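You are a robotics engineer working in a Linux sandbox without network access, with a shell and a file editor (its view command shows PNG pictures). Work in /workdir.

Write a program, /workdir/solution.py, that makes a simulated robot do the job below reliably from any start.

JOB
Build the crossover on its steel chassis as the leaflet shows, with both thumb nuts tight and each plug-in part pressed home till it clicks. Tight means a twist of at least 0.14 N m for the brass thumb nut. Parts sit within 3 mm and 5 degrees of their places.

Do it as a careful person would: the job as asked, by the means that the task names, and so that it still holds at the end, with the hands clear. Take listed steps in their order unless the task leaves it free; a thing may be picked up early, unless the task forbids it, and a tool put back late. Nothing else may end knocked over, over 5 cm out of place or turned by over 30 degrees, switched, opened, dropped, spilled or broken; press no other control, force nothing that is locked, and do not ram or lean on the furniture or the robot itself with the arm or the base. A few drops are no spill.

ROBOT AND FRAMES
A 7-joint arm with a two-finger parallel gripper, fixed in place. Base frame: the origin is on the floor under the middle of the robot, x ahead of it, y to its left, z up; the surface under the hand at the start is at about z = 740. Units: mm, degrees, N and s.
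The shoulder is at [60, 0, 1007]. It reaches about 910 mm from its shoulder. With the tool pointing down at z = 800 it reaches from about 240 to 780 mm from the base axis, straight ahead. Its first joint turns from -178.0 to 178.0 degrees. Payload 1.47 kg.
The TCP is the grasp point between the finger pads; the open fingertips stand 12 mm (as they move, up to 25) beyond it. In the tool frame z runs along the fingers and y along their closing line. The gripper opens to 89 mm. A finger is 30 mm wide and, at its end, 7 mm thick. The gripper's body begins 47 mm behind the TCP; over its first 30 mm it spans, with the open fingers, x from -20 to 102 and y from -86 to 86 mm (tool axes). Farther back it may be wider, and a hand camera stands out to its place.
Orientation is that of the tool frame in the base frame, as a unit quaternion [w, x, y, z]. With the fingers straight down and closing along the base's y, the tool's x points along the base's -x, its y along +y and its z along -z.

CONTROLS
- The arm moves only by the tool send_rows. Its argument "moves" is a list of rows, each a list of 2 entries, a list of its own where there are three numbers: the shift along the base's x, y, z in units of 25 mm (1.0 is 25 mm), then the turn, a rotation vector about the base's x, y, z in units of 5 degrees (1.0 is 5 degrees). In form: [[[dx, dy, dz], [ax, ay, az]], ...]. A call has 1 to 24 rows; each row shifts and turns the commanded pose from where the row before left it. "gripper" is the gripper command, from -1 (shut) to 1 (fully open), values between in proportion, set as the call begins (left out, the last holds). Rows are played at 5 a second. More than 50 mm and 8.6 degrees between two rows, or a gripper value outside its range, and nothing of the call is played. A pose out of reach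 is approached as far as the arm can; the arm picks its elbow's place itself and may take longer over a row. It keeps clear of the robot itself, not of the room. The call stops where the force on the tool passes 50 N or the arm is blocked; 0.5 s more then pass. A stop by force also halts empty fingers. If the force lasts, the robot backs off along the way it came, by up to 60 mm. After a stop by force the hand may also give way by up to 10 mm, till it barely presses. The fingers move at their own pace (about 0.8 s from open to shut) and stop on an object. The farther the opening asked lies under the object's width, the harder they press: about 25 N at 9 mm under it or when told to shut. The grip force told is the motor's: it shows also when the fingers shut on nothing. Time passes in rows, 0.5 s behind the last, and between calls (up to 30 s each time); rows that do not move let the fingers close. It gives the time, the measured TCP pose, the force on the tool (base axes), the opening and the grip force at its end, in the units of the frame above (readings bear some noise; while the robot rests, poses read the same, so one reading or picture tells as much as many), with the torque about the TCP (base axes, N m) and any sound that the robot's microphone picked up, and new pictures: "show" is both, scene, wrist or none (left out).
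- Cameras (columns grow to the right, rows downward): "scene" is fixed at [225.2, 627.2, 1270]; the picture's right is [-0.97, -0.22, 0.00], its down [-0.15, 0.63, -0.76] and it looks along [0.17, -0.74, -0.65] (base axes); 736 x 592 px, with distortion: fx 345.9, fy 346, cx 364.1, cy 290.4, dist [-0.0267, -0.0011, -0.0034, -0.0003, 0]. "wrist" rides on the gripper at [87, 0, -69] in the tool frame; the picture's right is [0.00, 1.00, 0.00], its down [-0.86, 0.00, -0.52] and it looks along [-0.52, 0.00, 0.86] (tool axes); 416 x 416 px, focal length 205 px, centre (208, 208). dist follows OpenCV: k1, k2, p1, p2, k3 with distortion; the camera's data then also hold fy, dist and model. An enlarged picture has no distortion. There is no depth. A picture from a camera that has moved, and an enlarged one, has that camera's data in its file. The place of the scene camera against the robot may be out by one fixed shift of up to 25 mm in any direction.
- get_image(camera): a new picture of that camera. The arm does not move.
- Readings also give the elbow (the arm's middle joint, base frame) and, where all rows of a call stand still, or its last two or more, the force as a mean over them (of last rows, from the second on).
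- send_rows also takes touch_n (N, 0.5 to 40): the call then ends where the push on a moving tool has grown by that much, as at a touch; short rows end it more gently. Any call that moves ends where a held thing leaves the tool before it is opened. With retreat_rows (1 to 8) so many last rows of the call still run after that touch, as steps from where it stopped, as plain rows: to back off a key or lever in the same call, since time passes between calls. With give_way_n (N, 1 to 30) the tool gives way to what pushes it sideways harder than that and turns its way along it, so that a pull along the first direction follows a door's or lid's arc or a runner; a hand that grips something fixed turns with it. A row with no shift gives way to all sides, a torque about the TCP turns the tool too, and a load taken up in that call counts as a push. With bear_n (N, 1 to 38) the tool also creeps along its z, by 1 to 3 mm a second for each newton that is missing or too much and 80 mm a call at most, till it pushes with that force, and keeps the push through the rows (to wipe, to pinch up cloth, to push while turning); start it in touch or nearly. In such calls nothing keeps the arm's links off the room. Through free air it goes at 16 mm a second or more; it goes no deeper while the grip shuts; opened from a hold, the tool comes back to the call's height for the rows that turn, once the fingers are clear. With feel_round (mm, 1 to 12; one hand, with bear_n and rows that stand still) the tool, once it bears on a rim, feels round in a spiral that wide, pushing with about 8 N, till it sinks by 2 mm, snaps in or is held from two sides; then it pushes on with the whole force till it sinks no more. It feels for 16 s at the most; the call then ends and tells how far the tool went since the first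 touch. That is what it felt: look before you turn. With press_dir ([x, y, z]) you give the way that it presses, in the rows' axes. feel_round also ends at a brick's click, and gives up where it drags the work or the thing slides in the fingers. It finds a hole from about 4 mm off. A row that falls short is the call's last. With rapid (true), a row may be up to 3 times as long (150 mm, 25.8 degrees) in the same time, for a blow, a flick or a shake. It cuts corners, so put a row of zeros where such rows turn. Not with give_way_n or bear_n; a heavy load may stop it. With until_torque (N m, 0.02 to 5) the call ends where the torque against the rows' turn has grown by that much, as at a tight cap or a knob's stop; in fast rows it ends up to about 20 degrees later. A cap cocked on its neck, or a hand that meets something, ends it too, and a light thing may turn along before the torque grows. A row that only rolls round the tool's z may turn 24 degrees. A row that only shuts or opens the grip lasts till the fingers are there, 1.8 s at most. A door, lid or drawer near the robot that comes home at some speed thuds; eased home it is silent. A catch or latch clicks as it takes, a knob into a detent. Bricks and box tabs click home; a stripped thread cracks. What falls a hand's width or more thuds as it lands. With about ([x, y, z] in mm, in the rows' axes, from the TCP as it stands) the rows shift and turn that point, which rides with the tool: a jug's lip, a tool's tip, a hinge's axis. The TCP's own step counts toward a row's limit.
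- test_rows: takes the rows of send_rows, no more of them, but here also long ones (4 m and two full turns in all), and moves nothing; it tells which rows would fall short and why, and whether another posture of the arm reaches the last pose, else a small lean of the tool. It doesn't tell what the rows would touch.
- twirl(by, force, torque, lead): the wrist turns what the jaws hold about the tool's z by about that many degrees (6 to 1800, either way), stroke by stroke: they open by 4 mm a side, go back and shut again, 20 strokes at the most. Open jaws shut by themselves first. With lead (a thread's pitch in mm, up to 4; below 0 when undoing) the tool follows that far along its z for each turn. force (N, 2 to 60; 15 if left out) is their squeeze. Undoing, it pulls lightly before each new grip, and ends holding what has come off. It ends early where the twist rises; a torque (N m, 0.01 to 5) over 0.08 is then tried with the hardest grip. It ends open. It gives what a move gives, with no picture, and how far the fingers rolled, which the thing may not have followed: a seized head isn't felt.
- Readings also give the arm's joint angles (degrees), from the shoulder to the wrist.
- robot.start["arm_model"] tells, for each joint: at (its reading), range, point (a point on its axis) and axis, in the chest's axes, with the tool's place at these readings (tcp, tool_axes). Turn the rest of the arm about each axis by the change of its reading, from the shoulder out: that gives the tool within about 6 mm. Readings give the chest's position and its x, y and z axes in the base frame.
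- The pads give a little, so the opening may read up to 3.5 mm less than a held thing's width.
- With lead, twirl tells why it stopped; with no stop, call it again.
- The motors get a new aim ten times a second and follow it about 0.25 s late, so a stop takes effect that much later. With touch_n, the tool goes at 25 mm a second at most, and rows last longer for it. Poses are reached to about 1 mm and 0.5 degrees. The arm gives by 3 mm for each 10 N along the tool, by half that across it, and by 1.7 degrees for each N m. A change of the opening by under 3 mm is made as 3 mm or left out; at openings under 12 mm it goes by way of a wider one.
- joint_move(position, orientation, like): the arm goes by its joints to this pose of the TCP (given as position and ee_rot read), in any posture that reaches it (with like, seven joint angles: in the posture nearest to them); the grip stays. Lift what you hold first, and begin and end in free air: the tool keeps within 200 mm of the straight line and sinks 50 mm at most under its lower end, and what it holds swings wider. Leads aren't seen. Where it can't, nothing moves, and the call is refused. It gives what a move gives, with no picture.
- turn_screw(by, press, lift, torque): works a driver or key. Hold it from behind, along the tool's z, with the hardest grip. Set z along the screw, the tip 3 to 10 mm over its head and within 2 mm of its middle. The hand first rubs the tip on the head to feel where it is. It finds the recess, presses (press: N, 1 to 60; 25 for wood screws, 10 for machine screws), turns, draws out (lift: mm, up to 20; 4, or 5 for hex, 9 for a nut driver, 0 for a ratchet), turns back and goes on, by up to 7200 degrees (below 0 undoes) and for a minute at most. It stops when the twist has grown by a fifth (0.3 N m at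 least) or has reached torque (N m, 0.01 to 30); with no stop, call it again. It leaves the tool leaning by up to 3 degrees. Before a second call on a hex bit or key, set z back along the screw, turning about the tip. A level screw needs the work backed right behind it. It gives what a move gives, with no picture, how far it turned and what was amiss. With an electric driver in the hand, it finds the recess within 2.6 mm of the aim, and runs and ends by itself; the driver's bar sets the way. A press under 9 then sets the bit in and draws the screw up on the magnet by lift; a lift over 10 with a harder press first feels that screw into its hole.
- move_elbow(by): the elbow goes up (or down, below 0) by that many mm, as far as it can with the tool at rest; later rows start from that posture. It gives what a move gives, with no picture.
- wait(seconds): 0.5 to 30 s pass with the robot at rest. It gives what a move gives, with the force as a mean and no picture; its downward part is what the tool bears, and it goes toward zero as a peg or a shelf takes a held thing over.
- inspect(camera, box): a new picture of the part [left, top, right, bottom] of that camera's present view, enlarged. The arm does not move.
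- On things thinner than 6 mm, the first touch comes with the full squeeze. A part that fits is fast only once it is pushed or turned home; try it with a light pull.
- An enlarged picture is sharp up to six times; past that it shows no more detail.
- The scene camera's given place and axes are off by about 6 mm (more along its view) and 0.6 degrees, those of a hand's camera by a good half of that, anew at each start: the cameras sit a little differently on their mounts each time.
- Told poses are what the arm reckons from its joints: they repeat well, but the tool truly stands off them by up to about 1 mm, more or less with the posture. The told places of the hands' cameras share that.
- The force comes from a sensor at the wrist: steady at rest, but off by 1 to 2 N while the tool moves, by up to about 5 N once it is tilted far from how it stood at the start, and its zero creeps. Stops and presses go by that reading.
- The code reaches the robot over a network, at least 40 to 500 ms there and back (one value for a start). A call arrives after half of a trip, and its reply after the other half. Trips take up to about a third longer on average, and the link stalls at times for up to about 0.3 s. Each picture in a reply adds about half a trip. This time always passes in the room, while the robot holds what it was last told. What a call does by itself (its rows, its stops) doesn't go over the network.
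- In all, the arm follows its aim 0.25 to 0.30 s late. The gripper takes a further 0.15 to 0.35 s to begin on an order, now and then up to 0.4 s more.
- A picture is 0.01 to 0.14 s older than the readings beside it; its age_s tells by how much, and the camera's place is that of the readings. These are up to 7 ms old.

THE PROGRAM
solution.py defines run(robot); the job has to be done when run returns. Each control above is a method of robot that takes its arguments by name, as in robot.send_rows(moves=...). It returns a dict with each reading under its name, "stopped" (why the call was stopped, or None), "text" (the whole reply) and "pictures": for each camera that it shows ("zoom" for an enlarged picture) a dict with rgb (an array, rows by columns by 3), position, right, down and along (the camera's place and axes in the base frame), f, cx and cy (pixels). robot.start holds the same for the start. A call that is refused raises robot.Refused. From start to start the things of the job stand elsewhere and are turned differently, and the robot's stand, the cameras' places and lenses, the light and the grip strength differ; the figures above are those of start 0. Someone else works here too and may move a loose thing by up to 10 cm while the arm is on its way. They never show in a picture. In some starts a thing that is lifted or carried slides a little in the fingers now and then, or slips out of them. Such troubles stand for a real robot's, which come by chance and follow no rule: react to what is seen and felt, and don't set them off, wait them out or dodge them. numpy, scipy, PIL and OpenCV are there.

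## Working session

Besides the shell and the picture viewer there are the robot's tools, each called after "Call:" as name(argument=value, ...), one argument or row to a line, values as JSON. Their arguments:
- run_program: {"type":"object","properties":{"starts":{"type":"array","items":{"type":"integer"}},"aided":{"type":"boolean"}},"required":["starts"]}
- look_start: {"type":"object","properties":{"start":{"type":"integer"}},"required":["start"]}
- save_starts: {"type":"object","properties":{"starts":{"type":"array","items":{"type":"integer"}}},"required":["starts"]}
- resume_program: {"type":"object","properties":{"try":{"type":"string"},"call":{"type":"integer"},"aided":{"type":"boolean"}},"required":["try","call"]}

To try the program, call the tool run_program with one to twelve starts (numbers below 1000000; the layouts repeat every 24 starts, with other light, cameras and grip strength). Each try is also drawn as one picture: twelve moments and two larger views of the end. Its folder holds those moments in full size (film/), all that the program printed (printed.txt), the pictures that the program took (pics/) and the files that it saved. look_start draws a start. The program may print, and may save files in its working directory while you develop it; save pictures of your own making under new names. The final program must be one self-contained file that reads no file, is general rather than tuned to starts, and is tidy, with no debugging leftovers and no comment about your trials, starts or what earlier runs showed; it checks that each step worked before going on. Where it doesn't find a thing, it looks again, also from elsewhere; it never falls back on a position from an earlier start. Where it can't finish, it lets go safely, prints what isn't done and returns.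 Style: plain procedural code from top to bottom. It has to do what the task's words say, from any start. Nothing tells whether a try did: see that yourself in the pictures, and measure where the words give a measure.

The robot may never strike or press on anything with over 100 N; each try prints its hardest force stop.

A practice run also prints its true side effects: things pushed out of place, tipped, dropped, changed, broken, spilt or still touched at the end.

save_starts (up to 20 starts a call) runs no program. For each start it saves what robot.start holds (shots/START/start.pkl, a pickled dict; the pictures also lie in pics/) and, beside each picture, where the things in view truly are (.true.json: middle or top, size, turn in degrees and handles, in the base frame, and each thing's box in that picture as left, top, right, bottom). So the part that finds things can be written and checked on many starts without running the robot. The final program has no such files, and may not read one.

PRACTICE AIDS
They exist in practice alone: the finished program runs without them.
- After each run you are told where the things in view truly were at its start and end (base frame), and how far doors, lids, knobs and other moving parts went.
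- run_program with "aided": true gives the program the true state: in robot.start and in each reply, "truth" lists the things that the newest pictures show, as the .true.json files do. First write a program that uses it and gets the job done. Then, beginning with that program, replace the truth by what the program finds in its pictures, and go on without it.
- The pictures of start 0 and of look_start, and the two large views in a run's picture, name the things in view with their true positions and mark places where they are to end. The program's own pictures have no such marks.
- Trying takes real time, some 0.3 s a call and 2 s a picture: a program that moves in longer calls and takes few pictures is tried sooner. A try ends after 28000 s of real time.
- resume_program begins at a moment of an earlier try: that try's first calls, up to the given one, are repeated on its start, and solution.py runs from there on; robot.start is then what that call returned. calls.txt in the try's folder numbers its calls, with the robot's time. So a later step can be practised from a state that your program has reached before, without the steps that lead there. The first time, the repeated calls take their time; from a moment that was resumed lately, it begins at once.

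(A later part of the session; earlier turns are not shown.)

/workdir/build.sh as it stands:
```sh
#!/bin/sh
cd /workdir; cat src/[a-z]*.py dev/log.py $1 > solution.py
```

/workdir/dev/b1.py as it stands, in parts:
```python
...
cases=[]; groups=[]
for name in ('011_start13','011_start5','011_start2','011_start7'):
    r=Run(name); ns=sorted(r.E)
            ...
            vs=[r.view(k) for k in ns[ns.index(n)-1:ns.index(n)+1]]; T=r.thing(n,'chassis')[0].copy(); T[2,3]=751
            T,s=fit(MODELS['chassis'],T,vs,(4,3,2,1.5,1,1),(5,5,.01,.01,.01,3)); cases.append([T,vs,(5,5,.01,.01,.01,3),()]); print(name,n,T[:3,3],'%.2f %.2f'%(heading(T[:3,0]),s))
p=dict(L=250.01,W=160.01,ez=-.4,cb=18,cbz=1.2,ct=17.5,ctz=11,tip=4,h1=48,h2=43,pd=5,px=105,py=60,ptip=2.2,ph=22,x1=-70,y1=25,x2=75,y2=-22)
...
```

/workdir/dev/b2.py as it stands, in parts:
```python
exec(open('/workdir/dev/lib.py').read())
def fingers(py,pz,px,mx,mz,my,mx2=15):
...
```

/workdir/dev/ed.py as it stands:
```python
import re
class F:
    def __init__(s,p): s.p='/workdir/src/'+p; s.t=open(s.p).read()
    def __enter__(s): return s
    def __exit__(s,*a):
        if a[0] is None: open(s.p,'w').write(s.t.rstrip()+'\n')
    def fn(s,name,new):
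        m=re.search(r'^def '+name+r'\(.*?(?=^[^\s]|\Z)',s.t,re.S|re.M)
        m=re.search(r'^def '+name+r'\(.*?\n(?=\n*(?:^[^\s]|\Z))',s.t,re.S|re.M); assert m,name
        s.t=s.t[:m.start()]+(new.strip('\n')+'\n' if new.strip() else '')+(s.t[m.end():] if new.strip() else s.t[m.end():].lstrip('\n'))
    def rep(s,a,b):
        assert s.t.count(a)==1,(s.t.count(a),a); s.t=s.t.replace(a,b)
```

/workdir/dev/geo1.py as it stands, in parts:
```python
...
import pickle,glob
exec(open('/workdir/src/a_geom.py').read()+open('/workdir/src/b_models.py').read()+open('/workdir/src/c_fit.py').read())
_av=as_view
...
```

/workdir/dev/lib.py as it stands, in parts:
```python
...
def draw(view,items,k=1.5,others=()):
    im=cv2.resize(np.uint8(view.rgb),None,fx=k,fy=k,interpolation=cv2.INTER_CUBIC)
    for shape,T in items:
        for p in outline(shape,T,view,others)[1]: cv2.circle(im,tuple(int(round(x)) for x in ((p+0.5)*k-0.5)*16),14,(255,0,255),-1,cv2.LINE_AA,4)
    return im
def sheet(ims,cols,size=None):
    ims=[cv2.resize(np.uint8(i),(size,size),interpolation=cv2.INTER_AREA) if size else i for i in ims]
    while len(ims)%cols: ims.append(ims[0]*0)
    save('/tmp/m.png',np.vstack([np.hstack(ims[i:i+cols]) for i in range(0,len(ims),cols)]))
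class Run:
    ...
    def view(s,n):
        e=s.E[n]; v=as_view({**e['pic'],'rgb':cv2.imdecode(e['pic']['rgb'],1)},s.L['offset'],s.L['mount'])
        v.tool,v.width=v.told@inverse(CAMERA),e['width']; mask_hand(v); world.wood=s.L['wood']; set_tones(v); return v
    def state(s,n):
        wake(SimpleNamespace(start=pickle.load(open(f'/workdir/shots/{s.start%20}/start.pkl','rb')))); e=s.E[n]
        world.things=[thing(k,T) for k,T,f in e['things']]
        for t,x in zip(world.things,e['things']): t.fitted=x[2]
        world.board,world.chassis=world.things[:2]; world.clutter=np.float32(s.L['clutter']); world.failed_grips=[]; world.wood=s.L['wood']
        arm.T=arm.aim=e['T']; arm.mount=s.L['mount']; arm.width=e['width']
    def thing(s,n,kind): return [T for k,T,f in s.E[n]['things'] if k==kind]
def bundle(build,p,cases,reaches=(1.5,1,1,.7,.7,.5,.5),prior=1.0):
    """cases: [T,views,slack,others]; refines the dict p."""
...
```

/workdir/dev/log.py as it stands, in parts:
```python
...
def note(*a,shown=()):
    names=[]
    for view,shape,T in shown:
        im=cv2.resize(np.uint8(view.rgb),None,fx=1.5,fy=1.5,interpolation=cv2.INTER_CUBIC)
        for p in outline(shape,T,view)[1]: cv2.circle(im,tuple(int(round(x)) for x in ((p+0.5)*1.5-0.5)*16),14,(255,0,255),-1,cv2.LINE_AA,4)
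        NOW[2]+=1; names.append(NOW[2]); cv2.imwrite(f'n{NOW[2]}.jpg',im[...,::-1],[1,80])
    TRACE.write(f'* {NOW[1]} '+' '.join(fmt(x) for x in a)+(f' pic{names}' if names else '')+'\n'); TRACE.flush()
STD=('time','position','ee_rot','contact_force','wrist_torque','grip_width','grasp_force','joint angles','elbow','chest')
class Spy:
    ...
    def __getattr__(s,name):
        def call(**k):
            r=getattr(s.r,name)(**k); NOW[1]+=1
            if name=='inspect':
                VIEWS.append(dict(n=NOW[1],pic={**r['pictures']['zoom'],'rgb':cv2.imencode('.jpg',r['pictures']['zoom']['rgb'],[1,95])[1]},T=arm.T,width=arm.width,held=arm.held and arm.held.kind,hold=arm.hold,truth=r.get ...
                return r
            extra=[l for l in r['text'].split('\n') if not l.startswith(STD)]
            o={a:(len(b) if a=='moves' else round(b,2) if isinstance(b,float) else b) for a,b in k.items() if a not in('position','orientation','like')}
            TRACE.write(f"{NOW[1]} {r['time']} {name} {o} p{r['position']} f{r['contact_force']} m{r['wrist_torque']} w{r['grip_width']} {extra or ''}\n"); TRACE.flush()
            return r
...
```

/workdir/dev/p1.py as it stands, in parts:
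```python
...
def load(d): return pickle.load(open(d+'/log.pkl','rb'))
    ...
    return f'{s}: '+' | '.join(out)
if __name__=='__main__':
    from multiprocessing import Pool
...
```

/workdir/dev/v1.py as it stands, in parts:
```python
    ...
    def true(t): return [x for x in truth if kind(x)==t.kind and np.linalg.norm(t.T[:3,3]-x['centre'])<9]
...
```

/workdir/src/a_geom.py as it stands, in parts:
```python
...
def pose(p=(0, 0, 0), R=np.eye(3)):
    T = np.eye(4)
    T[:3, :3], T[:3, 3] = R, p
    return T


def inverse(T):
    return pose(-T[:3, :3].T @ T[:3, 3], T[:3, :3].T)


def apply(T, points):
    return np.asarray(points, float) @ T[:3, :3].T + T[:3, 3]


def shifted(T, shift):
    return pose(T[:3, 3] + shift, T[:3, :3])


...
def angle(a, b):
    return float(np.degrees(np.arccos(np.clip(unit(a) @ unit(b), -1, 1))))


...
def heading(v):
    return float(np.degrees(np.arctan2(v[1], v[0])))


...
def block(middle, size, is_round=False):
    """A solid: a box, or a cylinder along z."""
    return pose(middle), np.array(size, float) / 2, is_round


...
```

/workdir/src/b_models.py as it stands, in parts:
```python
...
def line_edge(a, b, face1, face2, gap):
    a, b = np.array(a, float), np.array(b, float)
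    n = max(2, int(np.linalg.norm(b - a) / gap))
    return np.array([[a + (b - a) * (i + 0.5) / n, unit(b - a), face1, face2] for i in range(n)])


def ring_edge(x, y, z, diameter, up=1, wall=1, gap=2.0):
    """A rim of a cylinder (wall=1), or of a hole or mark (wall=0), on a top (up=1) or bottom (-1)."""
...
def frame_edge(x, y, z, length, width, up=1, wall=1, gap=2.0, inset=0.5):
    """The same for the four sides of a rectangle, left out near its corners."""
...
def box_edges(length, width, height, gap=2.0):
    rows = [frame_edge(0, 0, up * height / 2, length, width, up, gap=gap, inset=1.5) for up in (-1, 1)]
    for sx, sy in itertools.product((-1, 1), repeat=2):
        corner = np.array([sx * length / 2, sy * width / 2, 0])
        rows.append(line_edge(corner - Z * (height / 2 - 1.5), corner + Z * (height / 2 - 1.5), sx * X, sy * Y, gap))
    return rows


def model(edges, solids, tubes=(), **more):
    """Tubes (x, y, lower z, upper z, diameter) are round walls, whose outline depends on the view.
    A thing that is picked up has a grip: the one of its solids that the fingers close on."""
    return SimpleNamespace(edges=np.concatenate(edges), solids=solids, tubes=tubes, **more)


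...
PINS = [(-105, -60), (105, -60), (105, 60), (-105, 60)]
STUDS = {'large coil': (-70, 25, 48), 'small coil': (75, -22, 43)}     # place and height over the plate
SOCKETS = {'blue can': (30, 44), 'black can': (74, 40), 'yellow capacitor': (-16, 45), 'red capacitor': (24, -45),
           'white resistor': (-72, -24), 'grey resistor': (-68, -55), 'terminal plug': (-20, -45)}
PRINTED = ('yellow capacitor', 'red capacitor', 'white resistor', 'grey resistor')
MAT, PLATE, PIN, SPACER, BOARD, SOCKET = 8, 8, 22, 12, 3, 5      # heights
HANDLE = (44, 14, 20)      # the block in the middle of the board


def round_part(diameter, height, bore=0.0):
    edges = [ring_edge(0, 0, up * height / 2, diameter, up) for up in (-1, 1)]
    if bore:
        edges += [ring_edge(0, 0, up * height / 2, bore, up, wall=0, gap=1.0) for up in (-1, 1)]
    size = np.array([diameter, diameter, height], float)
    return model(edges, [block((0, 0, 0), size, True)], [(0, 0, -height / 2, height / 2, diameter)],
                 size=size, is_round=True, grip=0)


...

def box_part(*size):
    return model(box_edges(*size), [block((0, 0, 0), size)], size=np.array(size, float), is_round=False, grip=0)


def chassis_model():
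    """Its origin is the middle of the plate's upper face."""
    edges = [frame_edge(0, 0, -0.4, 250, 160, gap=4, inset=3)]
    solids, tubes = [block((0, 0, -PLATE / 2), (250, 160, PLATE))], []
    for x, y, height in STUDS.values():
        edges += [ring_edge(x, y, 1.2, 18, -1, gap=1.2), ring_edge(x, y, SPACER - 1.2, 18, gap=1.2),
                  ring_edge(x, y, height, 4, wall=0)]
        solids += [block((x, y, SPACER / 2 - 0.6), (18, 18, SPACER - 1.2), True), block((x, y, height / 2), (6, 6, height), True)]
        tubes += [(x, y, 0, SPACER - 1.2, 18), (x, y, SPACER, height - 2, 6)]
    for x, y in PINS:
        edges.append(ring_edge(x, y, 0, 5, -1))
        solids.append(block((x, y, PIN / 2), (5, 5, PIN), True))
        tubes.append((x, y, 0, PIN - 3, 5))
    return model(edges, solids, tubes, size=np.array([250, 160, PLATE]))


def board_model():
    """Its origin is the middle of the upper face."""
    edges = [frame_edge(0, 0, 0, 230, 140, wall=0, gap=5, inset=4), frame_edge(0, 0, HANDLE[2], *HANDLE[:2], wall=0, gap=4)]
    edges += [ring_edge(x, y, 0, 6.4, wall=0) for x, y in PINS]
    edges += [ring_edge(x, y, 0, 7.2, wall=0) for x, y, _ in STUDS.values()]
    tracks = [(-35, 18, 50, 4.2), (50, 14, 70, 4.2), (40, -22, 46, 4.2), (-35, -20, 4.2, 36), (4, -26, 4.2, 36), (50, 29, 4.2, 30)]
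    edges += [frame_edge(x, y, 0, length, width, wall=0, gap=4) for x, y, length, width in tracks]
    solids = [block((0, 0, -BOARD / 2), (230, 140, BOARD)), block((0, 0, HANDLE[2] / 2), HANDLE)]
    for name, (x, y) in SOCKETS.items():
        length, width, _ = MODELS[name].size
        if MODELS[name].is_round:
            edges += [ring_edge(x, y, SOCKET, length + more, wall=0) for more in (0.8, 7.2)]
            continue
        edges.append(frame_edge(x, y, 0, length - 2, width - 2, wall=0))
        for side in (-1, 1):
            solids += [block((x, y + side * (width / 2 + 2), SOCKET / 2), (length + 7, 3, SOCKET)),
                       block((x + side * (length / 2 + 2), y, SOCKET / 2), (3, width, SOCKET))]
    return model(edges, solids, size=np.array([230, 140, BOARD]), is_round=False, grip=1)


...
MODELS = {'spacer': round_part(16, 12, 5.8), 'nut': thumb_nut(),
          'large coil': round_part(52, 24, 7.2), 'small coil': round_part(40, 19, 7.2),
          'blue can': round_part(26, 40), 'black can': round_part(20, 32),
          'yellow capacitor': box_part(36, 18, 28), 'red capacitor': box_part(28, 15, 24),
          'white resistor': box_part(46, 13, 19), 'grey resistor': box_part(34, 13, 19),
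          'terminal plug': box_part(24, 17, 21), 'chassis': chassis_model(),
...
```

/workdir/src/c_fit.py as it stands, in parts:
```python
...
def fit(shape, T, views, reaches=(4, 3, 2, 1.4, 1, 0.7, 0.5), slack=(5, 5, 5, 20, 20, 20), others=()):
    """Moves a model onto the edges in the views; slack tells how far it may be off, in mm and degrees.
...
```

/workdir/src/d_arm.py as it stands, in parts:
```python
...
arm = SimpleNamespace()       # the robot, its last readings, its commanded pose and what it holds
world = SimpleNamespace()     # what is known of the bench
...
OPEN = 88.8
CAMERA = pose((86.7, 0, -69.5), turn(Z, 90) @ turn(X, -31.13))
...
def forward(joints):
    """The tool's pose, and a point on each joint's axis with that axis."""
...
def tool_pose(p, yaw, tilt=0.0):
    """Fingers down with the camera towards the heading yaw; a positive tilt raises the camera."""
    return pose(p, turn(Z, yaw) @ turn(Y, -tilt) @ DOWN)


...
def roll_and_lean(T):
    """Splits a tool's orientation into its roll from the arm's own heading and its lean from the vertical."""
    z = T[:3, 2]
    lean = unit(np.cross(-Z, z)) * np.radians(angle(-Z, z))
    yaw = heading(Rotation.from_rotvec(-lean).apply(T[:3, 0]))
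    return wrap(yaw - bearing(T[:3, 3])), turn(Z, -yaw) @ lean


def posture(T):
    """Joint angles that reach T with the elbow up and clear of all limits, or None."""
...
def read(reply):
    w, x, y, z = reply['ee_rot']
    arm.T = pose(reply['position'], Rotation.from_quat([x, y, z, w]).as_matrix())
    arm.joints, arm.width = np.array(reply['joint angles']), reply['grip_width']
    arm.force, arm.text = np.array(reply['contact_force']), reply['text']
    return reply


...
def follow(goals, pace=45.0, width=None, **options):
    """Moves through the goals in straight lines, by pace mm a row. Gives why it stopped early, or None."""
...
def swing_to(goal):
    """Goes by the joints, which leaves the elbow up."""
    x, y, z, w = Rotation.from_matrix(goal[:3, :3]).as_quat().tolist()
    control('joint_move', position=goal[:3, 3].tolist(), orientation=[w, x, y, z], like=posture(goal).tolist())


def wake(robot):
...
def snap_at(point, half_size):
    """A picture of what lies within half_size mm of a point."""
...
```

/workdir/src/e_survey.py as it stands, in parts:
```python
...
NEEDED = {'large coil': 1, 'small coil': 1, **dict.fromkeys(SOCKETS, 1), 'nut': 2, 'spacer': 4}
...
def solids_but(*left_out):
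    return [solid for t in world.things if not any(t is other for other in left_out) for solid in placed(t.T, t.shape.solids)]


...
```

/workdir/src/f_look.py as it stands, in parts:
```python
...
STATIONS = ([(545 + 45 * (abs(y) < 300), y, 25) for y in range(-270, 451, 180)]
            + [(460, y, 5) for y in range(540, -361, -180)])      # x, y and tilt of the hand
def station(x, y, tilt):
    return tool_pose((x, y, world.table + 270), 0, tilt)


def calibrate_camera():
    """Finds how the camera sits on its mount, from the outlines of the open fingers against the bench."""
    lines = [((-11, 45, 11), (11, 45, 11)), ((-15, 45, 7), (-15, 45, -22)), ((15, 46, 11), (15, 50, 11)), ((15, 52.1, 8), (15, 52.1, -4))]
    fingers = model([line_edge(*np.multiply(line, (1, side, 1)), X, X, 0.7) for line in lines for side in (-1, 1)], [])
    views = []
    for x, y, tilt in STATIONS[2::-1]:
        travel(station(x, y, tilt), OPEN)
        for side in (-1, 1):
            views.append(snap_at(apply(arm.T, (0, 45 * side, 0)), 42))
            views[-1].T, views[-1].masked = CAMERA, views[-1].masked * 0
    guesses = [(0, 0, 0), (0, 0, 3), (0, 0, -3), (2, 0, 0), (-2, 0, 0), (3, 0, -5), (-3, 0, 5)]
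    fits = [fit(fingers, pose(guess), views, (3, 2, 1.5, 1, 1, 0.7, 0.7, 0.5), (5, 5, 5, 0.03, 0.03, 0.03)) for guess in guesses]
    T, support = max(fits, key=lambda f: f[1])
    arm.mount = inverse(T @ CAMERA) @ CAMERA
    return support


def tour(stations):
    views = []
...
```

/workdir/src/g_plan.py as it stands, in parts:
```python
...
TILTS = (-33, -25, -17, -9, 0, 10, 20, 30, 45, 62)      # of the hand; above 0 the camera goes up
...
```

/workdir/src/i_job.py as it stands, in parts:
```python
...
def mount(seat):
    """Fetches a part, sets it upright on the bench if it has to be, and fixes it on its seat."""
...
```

View /tmp/m.png

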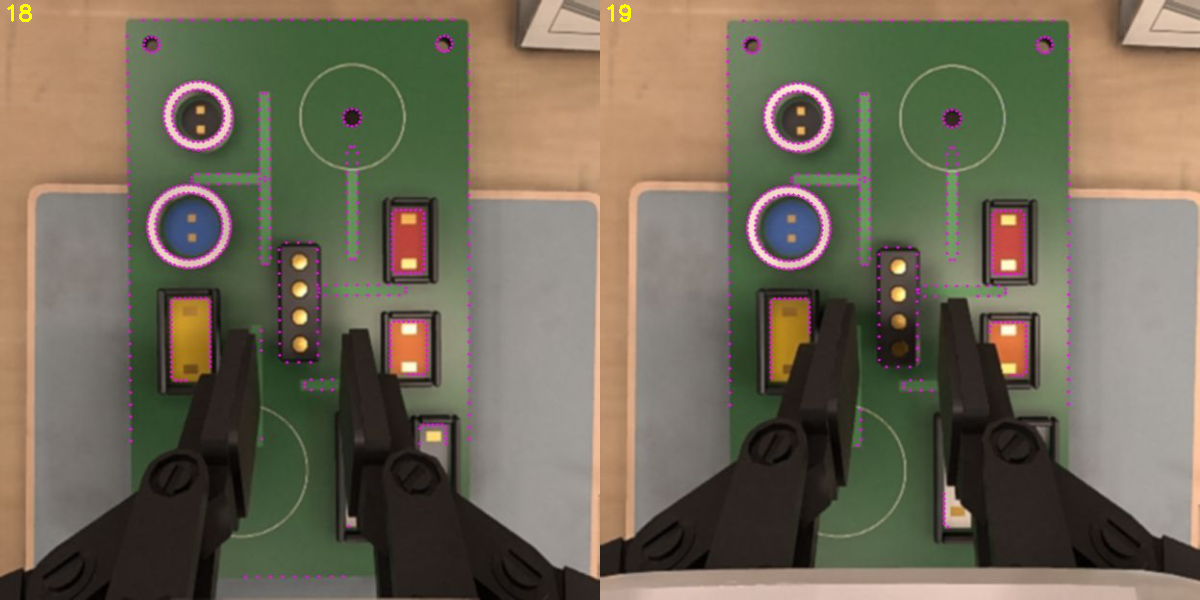

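```bash
cd /workdir && export OMP_NUM_THREADS=1 OPENBLAS_NUM_THREADS=1 && cat > /tmp/e.py <<'EOF'
import sys; sys.path.insert(0,'/workdir/dev')
from ed import F
with F('b_models.py') as f:
    f.rep("MAT, PLATE, PIN, SPACER, BOARD, SOCKET = 8, 8, 22, 12, 3, 5 ","MAT, PLATE, PIN, SPACER, BOARD, SOCKET = 8, 11, 22, 12, 4, 5 ")
    f.rep("HANDLE = (44, 14, 20)","HANDLE = (46, 16, 20)")
    f.fn('chassis_model','''
def chassis_model():
    """Its origin is the middle of the plate's upper face."""
    edges = [frame_edge(0, 0, 0, 248, 158, gap=7, inset=3)]
    solids, tubes = [block((0, 0, -PLATE / 2), (250, 160, PLATE))], []
    for x, y, height in STUDS.values():
        edges += [ring_edge(x, y, 1.4, 18, -1, gap=1.2), ring_edge(x, y, SPACER - 1, 18, gap=1.2), ring_edge(x, y, height, 4, wall=0)]
        solids += [block((x, y, 5.4), (17.5, 17.5, 10.8), True), block((x, y, height / 2 - 0.5), (5.8, 5.8, height - 1), True)]
        tubes += [(x, y, 0, SPACER - 1, 18), (x, y, SPACER, height - 3, 6)]
    for x, y in PINS:
        edges += [ring_edge(x, y, 0, 5, -1), ring_edge(x, y, PIN, 2, wall=0)]
        solids.append(block((x, y, PIN / 2 - 0.5), (4.8, 4.8, PIN - 1), True))
        tubes.append((x, y, 0, PIN - 3, 5))
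    return model(edges, solids, tubes, size=np.array([250, 160, PLATE]))
''')
    f.rep("*HANDLE[:2], wall=0, gap=4)","HANDLE[0] - 2, HANDLE[1] - 2, wall=0, gap=4)")
with F('f_look.py') as f:
    f.fn('calibrate_camera','''
def calibrate_camera():
    """Finds how the camera sits on its mount, from the outlines of the open fingers against the bench."""
    lines = [((-11, 44.6, 11), (11, 44.6, 11)), ((-15, 44.6, 7), (-15, 44.6, -22)),
             ((14.8, 47.6, 10.7), (14.8, 50.6, 10.7)), ((14.8, 52, 9), (14.8, 52, -4))]
    fingers = model([line_edge(*np.multiply(line, (1, side, 1)), X, X, 0.7) for line in lines for side in (-1, 1)], [])
    views, slack = [], (5, 5, 5, 0.03, 0.03, 0.03)
    for x, y, tilt in STATIONS[2::-1]:
        travel(station(x, y, tilt), OPEN)
        for side in (-1, 1):
            views.append(snap_at(apply(arm.T, (0, 45 * side, 0)), 42))
            views[-1].T, views[-1].masked = CAMERA, views[-1].masked * 0
    guesses = itertools.product((-8, -4, 0, 4, 8), (-6, -3, 0, 3, 6), (-8, -4, 0, 4, 8))
    rough = sorted((fit(fingers, pose(guess), views[:4], (3, 2, 1), slack) for guess in guesses), key=lambda f: -f[1])
    T, support = max((fit(fingers, T, views, (1.5, 1, 0.7, 0.7, 0.5), slack) for T, _ in rough[:8]), key=lambda f: f[1])
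    arm.mount = inverse(T @ CAMERA) @ CAMERA
    return support
''')
EOF
python3 /tmp/e.py
cat > dev/b3.py <<'EOF'
exec(open('/workdir/dev/lib.py').read())
def calib(r):
    vs=[r.view(n) for n in sorted(r.E)[:6]]; it=iter(vs)
    global travel,snap_at
    travel=lambda *a:None; snap_at=lambda *a:next(it); r.state(sorted(r.E)[-1]); t=time.time()
    s=calibrate_camera(); print('calib',r.start,'%.2f'%s,arm.mount[:3,3],r.L['mount'][:3,3],'%.1fs'%(time.time()-t)); r.L['mount']=arm.mount.copy()
def board(L,W,hl,hw,hh,d1,d2,tz,tw,ri,ro,rz,ins,pz):
    edges=[frame_edge(0,0,0,L,W,wall=0,gap=5.03,inset=4),frame_edge(0,0,hh,hl,hw,wall=0,gap=4.03)]
    edges+=[ring_edge(x,y,0,d1,wall=0) for x,y in PINS]+[ring_edge(x,y,0,d2,wall=0) for x,y,_ in STUDS.values()]
    tracks=[(-35,18,50,tw),(50,14,70,tw),(40,-22,46,tw),(-35,-20,tw,36),(4,-26,tw,36),(50,29,tw,30)]
    edges+=[frame_edge(x,y,tz,l,w,wall=0,gap=4) for x,y,l,w in tracks]
    for name,(x,y) in SOCKETS.items():
        l,w,_=MODELS[name].size
        if MODELS[name].is_round: edges+=[ring_edge(x,y,rz,l+m,wall=0) for m in (ri,ro)]
        else: edges.append(frame_edge(x,y,pz,l-ins,w-ins,wall=0,gap=2.07))
    return model(edges,MODELS['board'].solids)
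if __name__=='__main__':
    cases=[]
    for name in ('011_start13','011_start5','011_start2','011_start7'):
        r=Run(name); calib(r); ns=sorted(r.E)
        for w in r.notes:
            n=int(w[1])
            if w[2] in('plan','plate') and w[3]=='board':
                vs=[r.view(k) for k in ns[ns.index(n)-1:ns.index(n)+1]]; T=r.thing(n,'board')[0].copy(); r.state(n)
                z=767 if w[2]=='plate' else 744 if T[2,3]<750 else 764
                if w[2]=='plate':
                    h=[t for t in world.things if t.kind==r.E[n]['held']][0]; h.T=r.E[n]['T']@r.E[n]['hold']
                o=solids_but(world.board)
                T,s=fit(MODELS['board'],T,vs,(4,3,2,1.5,1,1),(5,5,3,1,1,3),o); print(name,n,T[:3,3],T[:3,2],'%.2f %.2f'%(heading(T[:3,0]),s),z)
                cases.append([T,vs,(5,5,3,1,1,3),o])
    p=dict(L=229,W=139,hl=44,hw=14,hh=20,d1=6.4,d2=7.2,tz=0,tw=4.2,ri=.8,ro=7.2,rz=5,ins=2,pz=0)
    p=bundle(board,p,cases); print([round(float(c[0][2,3]),1) for c in cases])
    sheet([draw(v,[(board(**p),c[0])],1.5,c[3]) for c in (cases[1],cases[2]) for v in c[1]],2)
EOF
python3 dev/b3.py
```

```text
calib 13 0.78 [ 0.65 -0.18  6.48] [ 0.65 -0.69  5.4 ] 0.8s
011_start13 166 [668.23 443.79 764.07] [0.01 0.   1.  ] -10.02 0.51 764
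011_start13 185 [432.2  383.01 744.07] [ 0. -0.  1.] -90.25 0.64 744
011_start13 341 [586.47 119.38 767.49] [ 0.   -0.01  1.  ] 172.34 0.76 767
011_start13 385 [586.57 119.77 767.48] [-0. -0.  1.] 172.45 0.78 767
calib 5 0.84 [ 2.69  1.68 -3.83] [ 2.71  1.19 -4.99] 0.8s
011_start5 153 [734.23 417.01 763.67] [0.01 0.01 1.  ] 1.10 0.50 764
011_start5 166 [733.91 417.41 764.43] [0.01 0.   1.  ] 1.03 0.53 764
011_start5 180 [734.12 416.73 764.73] [0.01 0.01 1.  ] 0.88 0.49 764
calib 2 0.87 [-2.84  2.09  2.45] [-1.23  0.05 -3.35] 0.8s
calib 7 0.90 [ 2.39 -1.9   3.74] [ 2.4  -2.27  2.74] 0.9s
L=229.38(0.05) W=139.72(0.04) hl=42.63(0.08) hw=13.67(0.05) hh=21.62(0.10) d1=6.09(0.04) d2=6.95(0.04) tz=0.17(0.04) tw=4.33(0.02) ri=0.43(0.03) ro=6.94(0.02) rz=4.78(0.04) ins=1.52(0.02) pz=0.56(0.04) support 0.62
[764.1, 744.3, 767.1, 766.9, 763.4, 764.5, 764.8]
```

View /tmp/m.png

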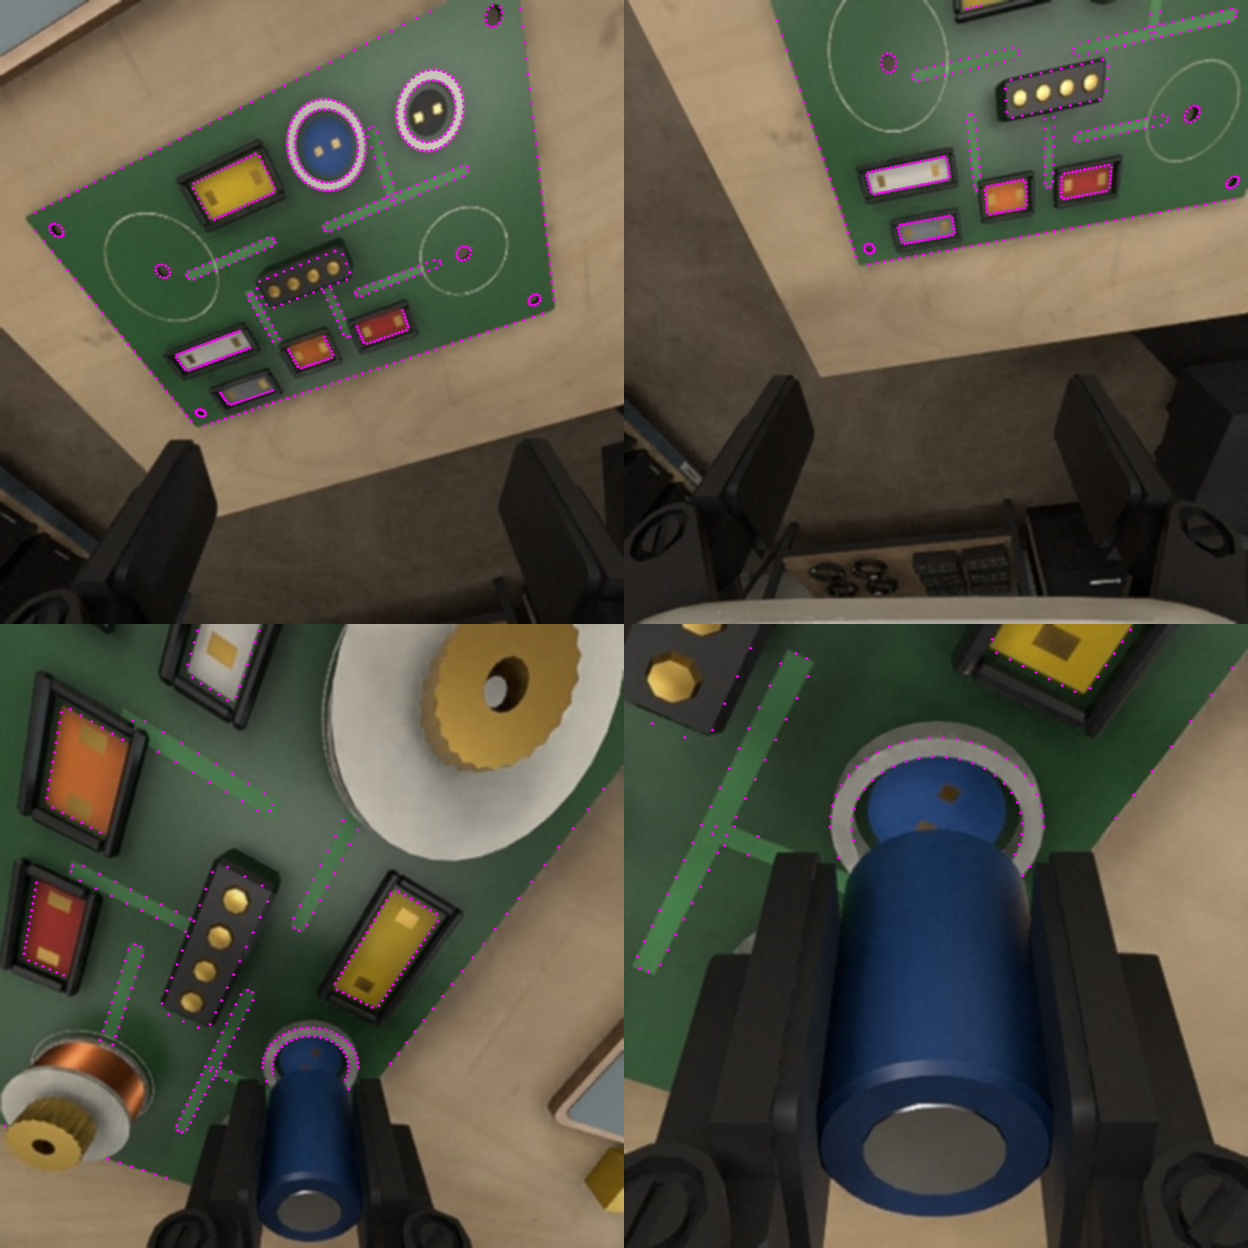

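```bash
cd /workdir && python3 - <<'EOF'
import json,glob
for f in glob.glob('shots/5/pics/*scene*.true.json'):
    d=json.load(open(f))
    for t in (d if isinstance(d,list) else d.get('things',d)):
        if any(k in t.get('name','') for k in('board','chassis','plug','resistor')): print(json.dumps(t)[:420])
EOF
grep -n "^\*" runs/011_start13/trace.txt | cut -c1-200 | sed -n 52,100p
```

```text
{"name": "crossover chassis", "centre": [572.0, 132.0, 770.0], "size": [250.0, 160.0, 59.0], "yaw": -154.0, "tilt": 0, "foot_top_z": [740.0, 799.0], "box": [270, 303, 393, 364]}
{"name": "circuit board", "centre": [735.0, 418.0, 772.0], "size": [230.0, 140.0, 24.0], "yaw": 1.0, "tilt": 0, "foot_top_z": [760.0, 784.0], "box": [103, 349, 252, 459]}
{"name": "ceramic resistor", "centre": [529.0, -109.0, 751.0], "size": [46.0, 13.0, 19.0], "yaw": -43.0, "tilt": 98, "foot_top_z": [740.0, 763.0], "box": [391, 264, 406, 282]}
{"name": "ceramic resistor", "centre": [564.0, -213.0, 754.0], "size": [34.0, 13.0, 19.0], "yaw": -144.0, "tilt": 90, "foot_top_z": [748.0, 761.0], "box": [396, 242, 410, 251]}
238:* 271 hold nut 0.54 [0.13 0.01 -0.09] [0.00 -0.18 0.00] pic[31]
239:* 271 plate chassis 0.80 [-2.03 -0.07 -0.29] 748.6 pic[32, 33]
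242:* 273 down 10.1 [0.41 -0.23] [0.00 0.20 0.50]
244:* 274 twirl 7.7 [1.61 0.17] [-0.40 0.20 0.60]
246:* 275 twirl 6.0 [1.31 0.27] [-0.40 0.10 0.70]
248:* 276 twirl 5.5 [1.11 0.37] [-0.40 0.30 0.70]
250:* 277 twirl 5.5 [1.61 0.17] [-0.50 0.60 0.70]
252:* 278 twirl 5.6 [1.91 -0.03] [-0.30 0.20 0.70]
256:* 283 plan nut 0.46 [795.3 -126.7 748.5] [0.34 -0.01 0.94] 14.9 False 39.3 -5.6 20.6
258:* 285 hover nut 0.65 [-0.32 0.42 -0.00] pic[34]
269:* 297 plan nut 0.45 [432.6 313.8 746.5] [-0.00 -0.00 1.00] 1.51 True 0 6.8 0.00
272:* 300 hover nut 0.63 [0.10 -0.32 0.00] pic[35]
277:* 306 hold nut 0.58 [0.10 -0.01 -0.09] [0.00 -0.14 0.00] pic[36]
278:* 306 plate chassis 0.76 [-0.19 0.01 0.77] 749.3 pic[37, 38]
281:* 308 down 8.4 [0.22 -0.07] [-0.30 0.20 0.70]
283:* 309 twirl 5.1 [0.82 0.63] [-0.40 0.20 0.40]
285:* 310 twirl 3.6 [1.02 0.33] [-0.30 0.00 0.10]
287:* 311 twirl 3.8 [0.72 -0.07] [-0.70 0.10 0.40]
289:* 312 twirl 3.8 [0.82 0.13] [-0.60 0.10 0.20]
291:* 313 twirl 3.8 [0.92 0.23] [-0.40 0.20 0.50]
295:* 318 plan blue can 0.43 [692.5 5.3 753.0] [-0.83 0.56 0.00] 20.6 False -33.0 -40.6 46.9
297:* 320 hover blue can 0.66 [0.37 -0.69 -0.00] pic[39]
307:* 331 plan blue can 0.32 [437.5 317.3 760.0] [0.00 -0.00 1.00] 1.98 True 0 3.1 0.00
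310:* 334 hover blue can 0.62 [0.36 -0.13 -0.00] pic[40]
316:* 341 hold blue can 0.56 [-1.56 -0.01 0.34] [0.00 0.04 -0.00] pic[41]
317:* 341 plate board 0.71 [1.50 0.07 1.00] 768.1 pic[42, 43]
323:* 346 down 3.8 [0.39 0.12] [-0.40 0.10 1.00]
325:* 347 press {'bear_n': 10} 3.7 [0.39 0.12] [-4.8 -0.40 9.0]
327:* 348 press {'bear_n': 28, 'feel_round': 3} -0.39 [-0.71 -0.18] [0.20 0.50 0.70]
329:* 349 press {'bear_n': 36} -4.9 [1.19 0.52] [-15.2 -1.60 34.3]
336:* 357 plan black can 0.32 [689.9 -110.5 758.0] [-0.49 -0.87 0.00] 17.6 False 62.0 -108.7 17.0
339:* 360 hover black can 0.68 [-0.56 0.15 -0.00] pic[44]
353:* 375 plan black can 0.37 [430.3 309.3 756.0] [0.00 -0.00 1.00] 2.31 True 0 -6.5 0.00
356:* 378 hover black can 0.68 [0.85 -0.21 -0.00] pic[45]
362:* 385 hold black can 0.53 [-1.30 -0.01 0.24] [0.00 0.52 -0.00] pic[46]
363:* 385 plate board 0.72 [0.17 0.09 0.00] 768.1 pic[47, 48]
369:* 390 down 3.9 [-0.16 -0.07] [-0.70 0.40 1.10]
371:* 391 press {'bear_n': 10} 3.8 [-0.26 -0.07] [-3.9 0.10 10.7]
373:* 392 press {'bear_n': 28, 'feel_round': 3} -0.76 [-1.06 -0.27] [-0.40 0.10 1.40]
375:* 393 press {'bear_n': 36} -5.7 [0.04 0.03] [-7.5 -0.20 32.7]
383:* 402 plan yellow capacitor 0.58 [527.5 -108.9 749.0] [-0.98 -0.20 -0.00] 17.4 False 57.0 -154.6 33.0
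387:* 405 SETBACK the arm did not get there
391:* 408 SETBACK the arm did not get there
395:* 411 SETBACK the arm did not get there
399:* 414 SETBACK the arm did not get there
403:* 417 SETBACK the arm did not get there
407:* 420 SETBACK the arm did not get there
411:* 423 SETBACK the arm did not get there
415:* 426 SETBACK the arm did not get there
```

```bash
cd /workdir && export OMP_NUM_THREADS=1 OPENBLAS_NUM_THREADS=1 && cat > dev/b4.py <<'EOF'
__name__='x'
exec(open('/workdir/dev/b3.py').read())
import re
C={}
for name in ('011_start13','011_start5'):
    r=Run(name); calib(r); ns=sorted(r.E)
    for w in r.notes:
        if w[2]!='hover' or w[3]=='board': continue
        n=int(w[1]); line=' '.join(w); kind=[k for k in NEEDED if line.split('hover ')[1].startswith(k)][0]
        if len(C.get(kind,[]))>=7: continue
        T=min(r.thing(n,kind),key=lambda T:np.linalg.norm((T-r.E[n]['T'])[:3,3]))
        i=ns.index(n); vs=[r.view(k) for k in ns[i-2:i+1]]
        T,s=fit(MODELS[kind],T,vs,(2,1.5,1,.7,.7),(2,2,1,3,3,3))
        if s>0.3: C.setdefault(kind,[]).append([T,vs,(2,2,1,3,3,3),()])
ims=[]
for kind,cases in C.items():
    sh=MODELS[kind]; l,w,h=sh.size; print(kind,len(cases),sh.size,end=' ')
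    if kind=='nut': continue
    if sh.is_round:
        bore={'spacer':5.8}.get(kind,7.2*('coil' in kind))
        def build(d,ht,t):
            e=[ring_edge(0,0,u*ht/2,d,u,gap=2*d/l) for u in (-1,1)]+([ring_edge(0,0,u*h/2,bore,u,wall=0,gap=1) for u in(-1,1)] if bore else [])
            return model(e,sh.solids,[(0,0,-h/2,h/2,t)])
        p=bundle(build,dict(d=l,ht=h,t=l),cases)
    else:
        def build(L,W,H):
            e=np.concatenate(box_edges(l,w,h)); e[:,0]*=np.array([L/l,W/w,H/h]); return model([e],sh.solids)
        p=bundle(build,dict(L=l,W=w,H=h),cases)
    c=cases[-1]; v=c[1][-1]; im=draw(v,[(build(**p),c[0])],1.5); ims.append(im)
sheet(ims,4,330)
EOF
python3 dev/b4.py
```

```text
calib 13 0.78 [ 0.65 -0.18  6.48] [ 0.65 -0.69  5.4 ] 1.1s
calib 5 0.84 [ 2.69  1.68 -3.83] [ 2.71  1.19 -4.99] 0.9s
spacer 7 [16. 16. 12.] d=16.05(0.03) ht=11.84(0.09) t=15.97(0.05) support 0.62
large coil 2 [52. 52. 24.] d=52.14(0.03) ht=23.40(0.13) t=52.10(0.19) support 0.59
small coil 4 [40. 40. 19.] d=40.06(0.02) ht=18.72(0.10) t=39.73(0.09) support 0.66
nut 7 [21.6 21.6 13. ] blue can 7 [26. 26. 40.] d=25.81(0.03) ht=39.56(0.06) t=25.82(0.03) support 0.55
black can 7 [20. 20. 32.] d=19.83(0.03) ht=30.65(0.06) t=19.96(0.03) support 0.53
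yellow capacitor 7 [36. 18. 28.] L=35.96(0.02) W=18.12(0.02) H=27.50(0.07) support 0.66
red capacitor 7 [28. 15. 24.] L=27.98(0.03) W=15.13(0.02) H=22.77(0.07) support 0.73
white resistor 7 [46. 13. 19.] L=46.11(0.03) W=12.97(0.02) H=18.73(0.05) support 0.60
grey resistor 7 [34. 13. 19.] L=33.99(0.03) W=13.00(0.02) H=18.24(0.05) support 0.64
terminal plug 7 [24. 17. 21.] L=23.87(0.03) W=16.80(0.03) H=20.34(0.08) support 0.60
```

View /tmp/m.png

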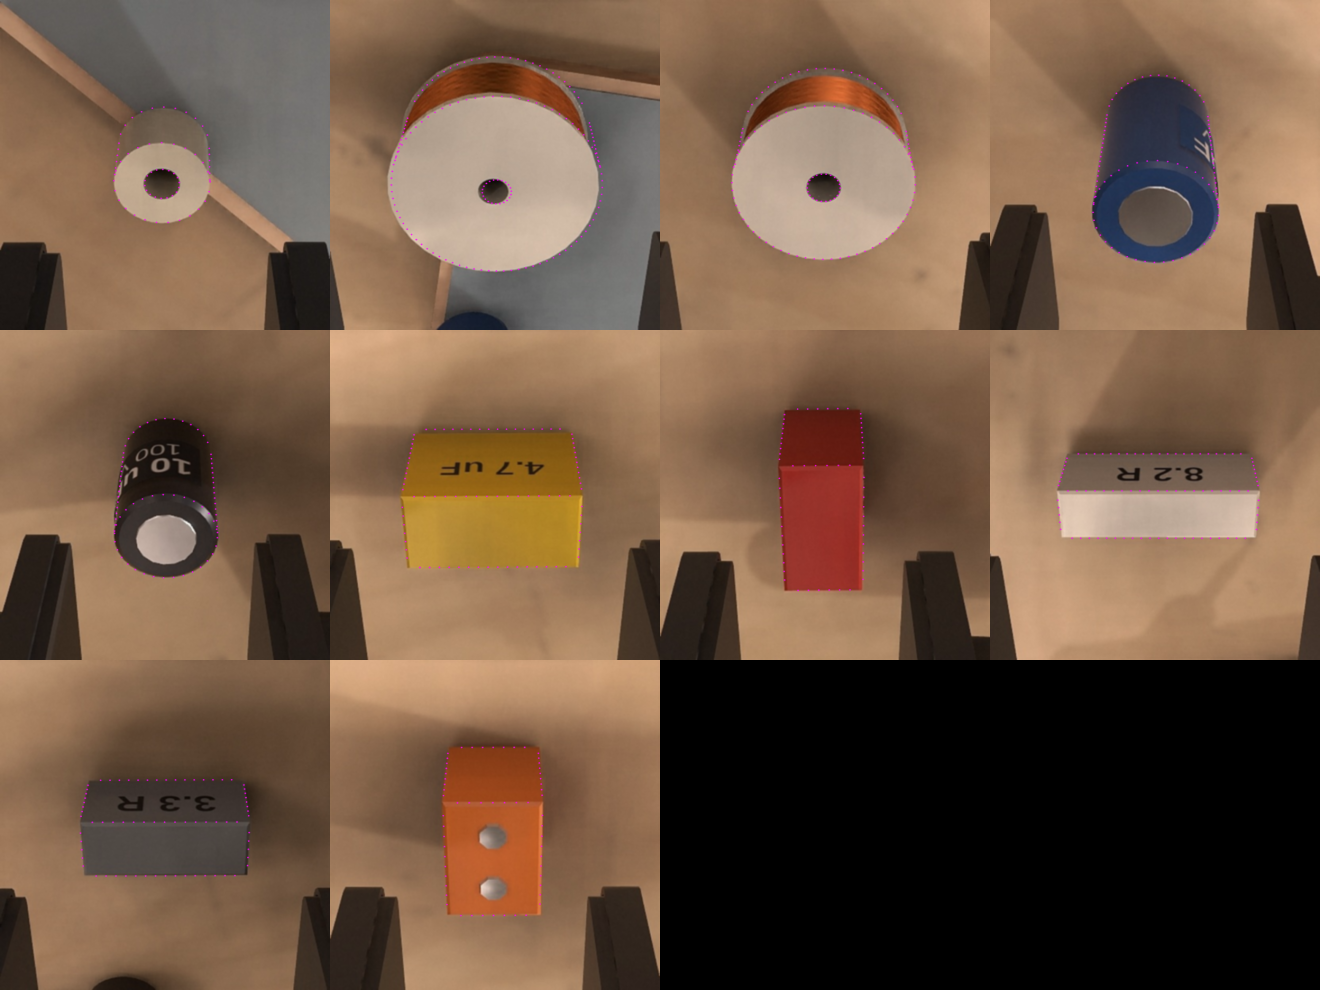

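```bash
cd /workdir && sed -n 376,391p runs/011_start13/trace.txt | cut -c1-420; python3 - <<'EOF'
import pickle
s=pickle.load(open('shots/13/start.pkl','rb')); print(s['arm_model'])
EOF
sed -n 400,406p runs/011_start13/calls.txt | cut -c1-300; grep -c move_elbow runs/011_start{5,13}/trace.txt; grep -h "out of reach" runs/011_start5/trace.txt | grep -v move_elbow | cut -c1-260 | head -12
```

```text
394 989.2 send_rows {'moves': 1} p[510.4, 90.3, 798.4] f[-2.1, 0.2, 15.5] m[-0.03, 0.05, -0.02] w19.5 ["joints allow a turn about the tool's z of: [40.0, -350.0]"]
395 991.4 send_rows {'moves': 1, 'gripper': -0.38} p[510.4, 90.3, 798.3] f[-0.6, -0.1, 0.7] m[0.02, -0.09, 0.0] w27.6 ['mean force: [-0.51, -0.01, 0.87]', "joints allow a turn about the tool's z of: [40.0, -350.0]"]
396 992.6 send_rows {'moves': 2} p[509.4, 89.8, 815.6] f[-0.6, 0.0, 0.8] m[0.03, -0.08, -0.01] w27.6 ["joints allow a turn about the tool's z of: [40.0, -350.0]"]
397 994.6 send_rows {'moves': 6, 'gripper': 1.0} p[441.2, -33.5, 835.9] f[-0.5, 0.0, 0.8] m[0.01, -0.07, -0.01] w88.8 ["joints allow a turn about the tool's z of: [50.0, -350.0]"]
398 996.0 move_elbow {'by': 100} p[441.5, -33.5, 836.0] f[-0.4, 0.2, 0.8] m[-0.01, -0.05, 0.0] w88.8 ['out of reach, approached as far as the arm can: row 1']
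400 998.0 send_rows {'moves': 4, 'gripper': 1.0} p[492.5, -113.0, 835.5] f[-0.7, 0.0, 0.8] m[0.01, -0.09, -0.01] w88.8 ["joints allow a turn about the tool's z of: [40.0, -350.0]"]
401 999.2 move_elbow {'by': 100} p[491.6, -112.4, 836.3] f[-0.6, 0.1, 0.5] m[-0.01, -0.07, 0.0] w88.8 ['out of reach, approached as far as the arm can: row 1']
* 402 plan yellow capacitor 0.58 [527.5 -108.9 749.0] [-0.98 -0.20 -0.00] 17.4 False 57.0 -154.6 33.0
403 1003.2 send_rows {'moves': 22, 'gripper': 0.04} p[490.3, -113.9, 836.5] f[-0.2, 0.0, 0.6] m[0.01, -0.02, 0.0] w45.6 ['out of reach, approached as far as the arm can: row 8 (row 8: joint 6, 7 at its end (1 is at the shoulder); short by 1.0 mm and 8.0 degrees)', "joints allow a turn about the tool's z of: [0.0, -360.0]"]
404 1004.3 move_elbow {'by': 100} p[490.1, -114.0, 836.6] f[-0.3, 0.0, 0.6] m[0.01, -0.04, 0.0] w45.6 ['out of reach, approached as far as the arm can: row 1']
405 1005.3 send_rows {'moves': 14} p[488.9, -114.6, 836.7] f[-0.2, -0.1, 0.5] m[0.04, -0.02, 0.0] w45.6 ['out of reach, approached as far as the arm can: row 1 (row 1: joint 6, 7 at its end (1 is at the shoulder); short by 2.0 mm and 8.0 degrees)', "joints allow a turn about the tool's z of: [0.0, -360.0]"]
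* 405 SETBACK the arm did not get there
406 1007.0 send_rows {'moves': 4, 'gripper': 1.0} p[488.8, -109.9, 836.8] f[-0.5, 0.1, 0.7] m[0.0, -0.06, -0.01] w88.5 ['out of reach, approached as far as the arm can: row 2 (row 2: joint 6, 7 at its end (1 is at the shoulder); short by 7.0 mm and 3.0 degrees)', "joints allow a turn about the tool's z of: [0.0, -360.0]"]
407 1008.1 move_elbow {'by': 100} p[488.8, -109.9, 836.8] f[-0.5, 0.1, 0.7] m[0.0, -0.07, -0.01] w88.5 ['out of reach, approached as far as the arm can: row 1']
408 1009.0 send_rows {'moves': 3} p[489.2, -106.5, 836.0] f[-0.4, 0.2, 0.8] m[-0.02, -0.06, -0.01] w88.5 ['out of reach, approached as far as the arm can: row 1 (row 1: joint 6, 7 at its end (1 is at the shoulder); short by 6.0 mm and 2.0 degrees)', "joints allow a turn about the tool's z of: [0.0, -360.0]"]
* 408 SETBACK the arm did not get there
{'at': [-37.26, -20.02, 5.0, 121.52, 1.73, 78.48, 147.07], 'range': [[-175.0, 175.0], [-116.0, 118.0], [-175.0, 175.0], [-3.0, 181.0], [-175.0, 175.0], [-95.0, 178.0], [-175.0, 175.0]], 'point': [[60.0, 0.0, 0.0], [60.0, 0.0, 0.0], [-19.8, 60.7, 275.3], [22.0, 34.6, 293.2], [318.1, -154.1, 300.5], [318.1, -154.1, 300.5], [381.8, -195.4, 203.4]], 'axis': [[0.0, 0.0, 1.0], [0.6054, 0.7959, 0.0], [-0.2725, 0.2073, 0.9396], [0.5379, 0.8425, -0.0299], [0.8225, -0.5323, -0.2004], [0.5433, 0.8396, -0.0002], [-0.0006, 0.0001, -1.0]], 'slides': [False, False, False, False, False, False, False], 'tcp': [381.7, -195.4, 53.6], 'tool_axes': [[-1.0, -0.0004, 0.0006], [-0.0004, 1.0, 0.0001], [-0.0006, 0.0001, -1.0]]}
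400 998.0 s send_rows
401 999.2 s move_elbow
402 999.4 s inspect
403 1003.2 s send_rows
404 1004.3 s move_elbow
405 1005.3 s send_rows
406 1007.0 s send_rows
runs/011_start5/trace.txt:56
runs/011_start13/trace.txt:37
181 310.6 send_rows {'moves': 18, 'gripper': -0.46} p[648.5, 380.1, 876.6] f[-0.1, -0.1, 0.2] m[0.01, -0.03, 0.0] w23.7 ['out of reach, approached as far as the arm can: row 3 (row 3: the arm is stretched; short by 3.0 mm and 3.0 degrees)', "joints allow a tur
182 311.6 send_rows {'moves': 14} p[648.0, 380.2, 876.9] f[-0.1, -0.3, 0.2] m[0.05, -0.01, 0.0] w23.7 ['out of reach, approached as far as the arm can: row 1 (row 1: the arm is stretched; short by 6.0 mm and 7.0 degrees)', "joints allow a turn about the tool's
```

```bash
cd /workdir && cat > /tmp/e.py <<'EOF'
import sys; sys.path.insert(0,'/workdir/dev')
from ed import F
with F('b_models.py') as f:
    f.rep("HANDLE = (46, 16, 20)","HANDLE = (44, 16, 20)")
    f.fn('round_part','''
def round_part(diameter, height, bore=0.0, chamfer=0.0):
    edges = [ring_edge(0, 0, up * (height - chamfer) / 2, diameter - chamfer / 3, up) for up in (-1, 1)]
    if bore:
        edges += [ring_edge(0, 0, up * height / 2, bore, up, wall=0, gap=1.0) for up in (-1, 1)]
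    size = np.array([diameter, diameter, height], float)
    return model(edges, [block((0, 0, 0), size, True)], [(0, 0, -height / 2, height / 2, diameter)],
                 size=size, is_round=True, grip=0)
''')
    f.fn('box_part','''
def box_part(length, width, height):
    """Its foot is chamfered, so that it looks a little lower than it is."""
    size = np.array([length, width, height], float)
    return model(box_edges(length, width, height - 0.9), [block((0, 0, 0), size)], size=size, is_round=False, grip=0)
''')
    f.rep("round_part(26, 40), 'black can': round_part(20, 32)","round_part(26, 40, chamfer=1.4), 'black can': round_part(20, 32, chamfer=1.4)")
    f.rep("frame_edge(0, 0, 0, 230, 140, wall=0, gap=5, inset=4), frame_edge(0, 0, HANDLE[2], HANDLE[0] - 2, HANDLE[1] - 2, wall=0, gap=4)","frame_edge(0, 0, 0, 229.5, 139.7, wall=0, gap=5, inset=4), frame_edge(0, 0, HANDLE[2], 43.4, 15, wall=0, gap=4)")
    f.rep("ring_edge(x, y, 0, 6.4, wall=0) for x, y in PINS","ring_edge(x, y, 0, 6.1, wall=0) for x, y in PINS")
    f.rep("ring_edge(x, y, 0, 7.2, wall=0) for x, y, _","ring_edge(x, y, 0, 7, wall=0) for x, y, _")
    f.rep("frame_edge(x, y, 0, length, width, wall=0, gap=4) for x, y, length","frame_edge(x, y, 0.2, length, width, wall=0, gap=4) for x, y, length")
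    f.rep("ring_edge(x, y, SOCKET, length + more, wall=0) for more in (0.8, 7.2)","ring_edge(x, y, SOCKET - 0.2, length + more, wall=0) for more in (0.5, 6.9)")
    f.rep("frame_edge(x, y, 0, length - 2, width - 2, wall=0)","frame_edge(x, y, 0.5, length - 1.5, width - 1.5, wall=0)")
EOF
python3 /tmp/e.py
sed -i "s/w{r\['grip_width'\]} {extra or ''}/w{r['grip_width']} j{[round(j) for j in r['joint angles']]} {extra or ''}/; s/'elbow','chest')/'elbow','chest','joints allow')/" dev/log.py
cat > dev/t2.py <<'EOF'
def _run(robot):
    wake(robot); swing_to(station(*STATIONS[2]))
    mode=int(abs(robot.start['position'][1])>100); rng=np.random.default_rng(1); note('mode',mode)
    for i in range(45):
        while True:
            T=tool_pose((rng.uniform(380,760),rng.uniform(-250,480),765),rng.uniform(-180,180),rng.choice(TILTS))
            if posture(T) is not None and posture(shifted(T,130*Z)) is not None: break
        T=shifted(T,130*Z); t0=arm.text.split()[1]
        follow([T]); miss=np.linalg.norm((arm.T-T)[:3,3])
        note('goal',roll_and_lean(T)[0],angle(T[:3,2],-Z),'miss',miss,posture(T).round().astype(int).tolist(),arm.joints.round().astype(int).tolist())
        if miss>3 or (mode and np.abs(posture(T)-arm.joints).max()>20):
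            j0=arm.joints; sink=min(forward(j0+s*(posture(T)-j0))[0][2,3] for s in np.linspace(0,1,9))-T[2,3]
            try: swing_to(T)
            except robot.Refused as e: note('refused',e)
            note('   swung',sink,np.linalg.norm((arm.T-T)[:3,3]),arm.joints.round().astype(int).tolist())
EOF
./build.sh dev/t2.py
```

```text
(no output)
```

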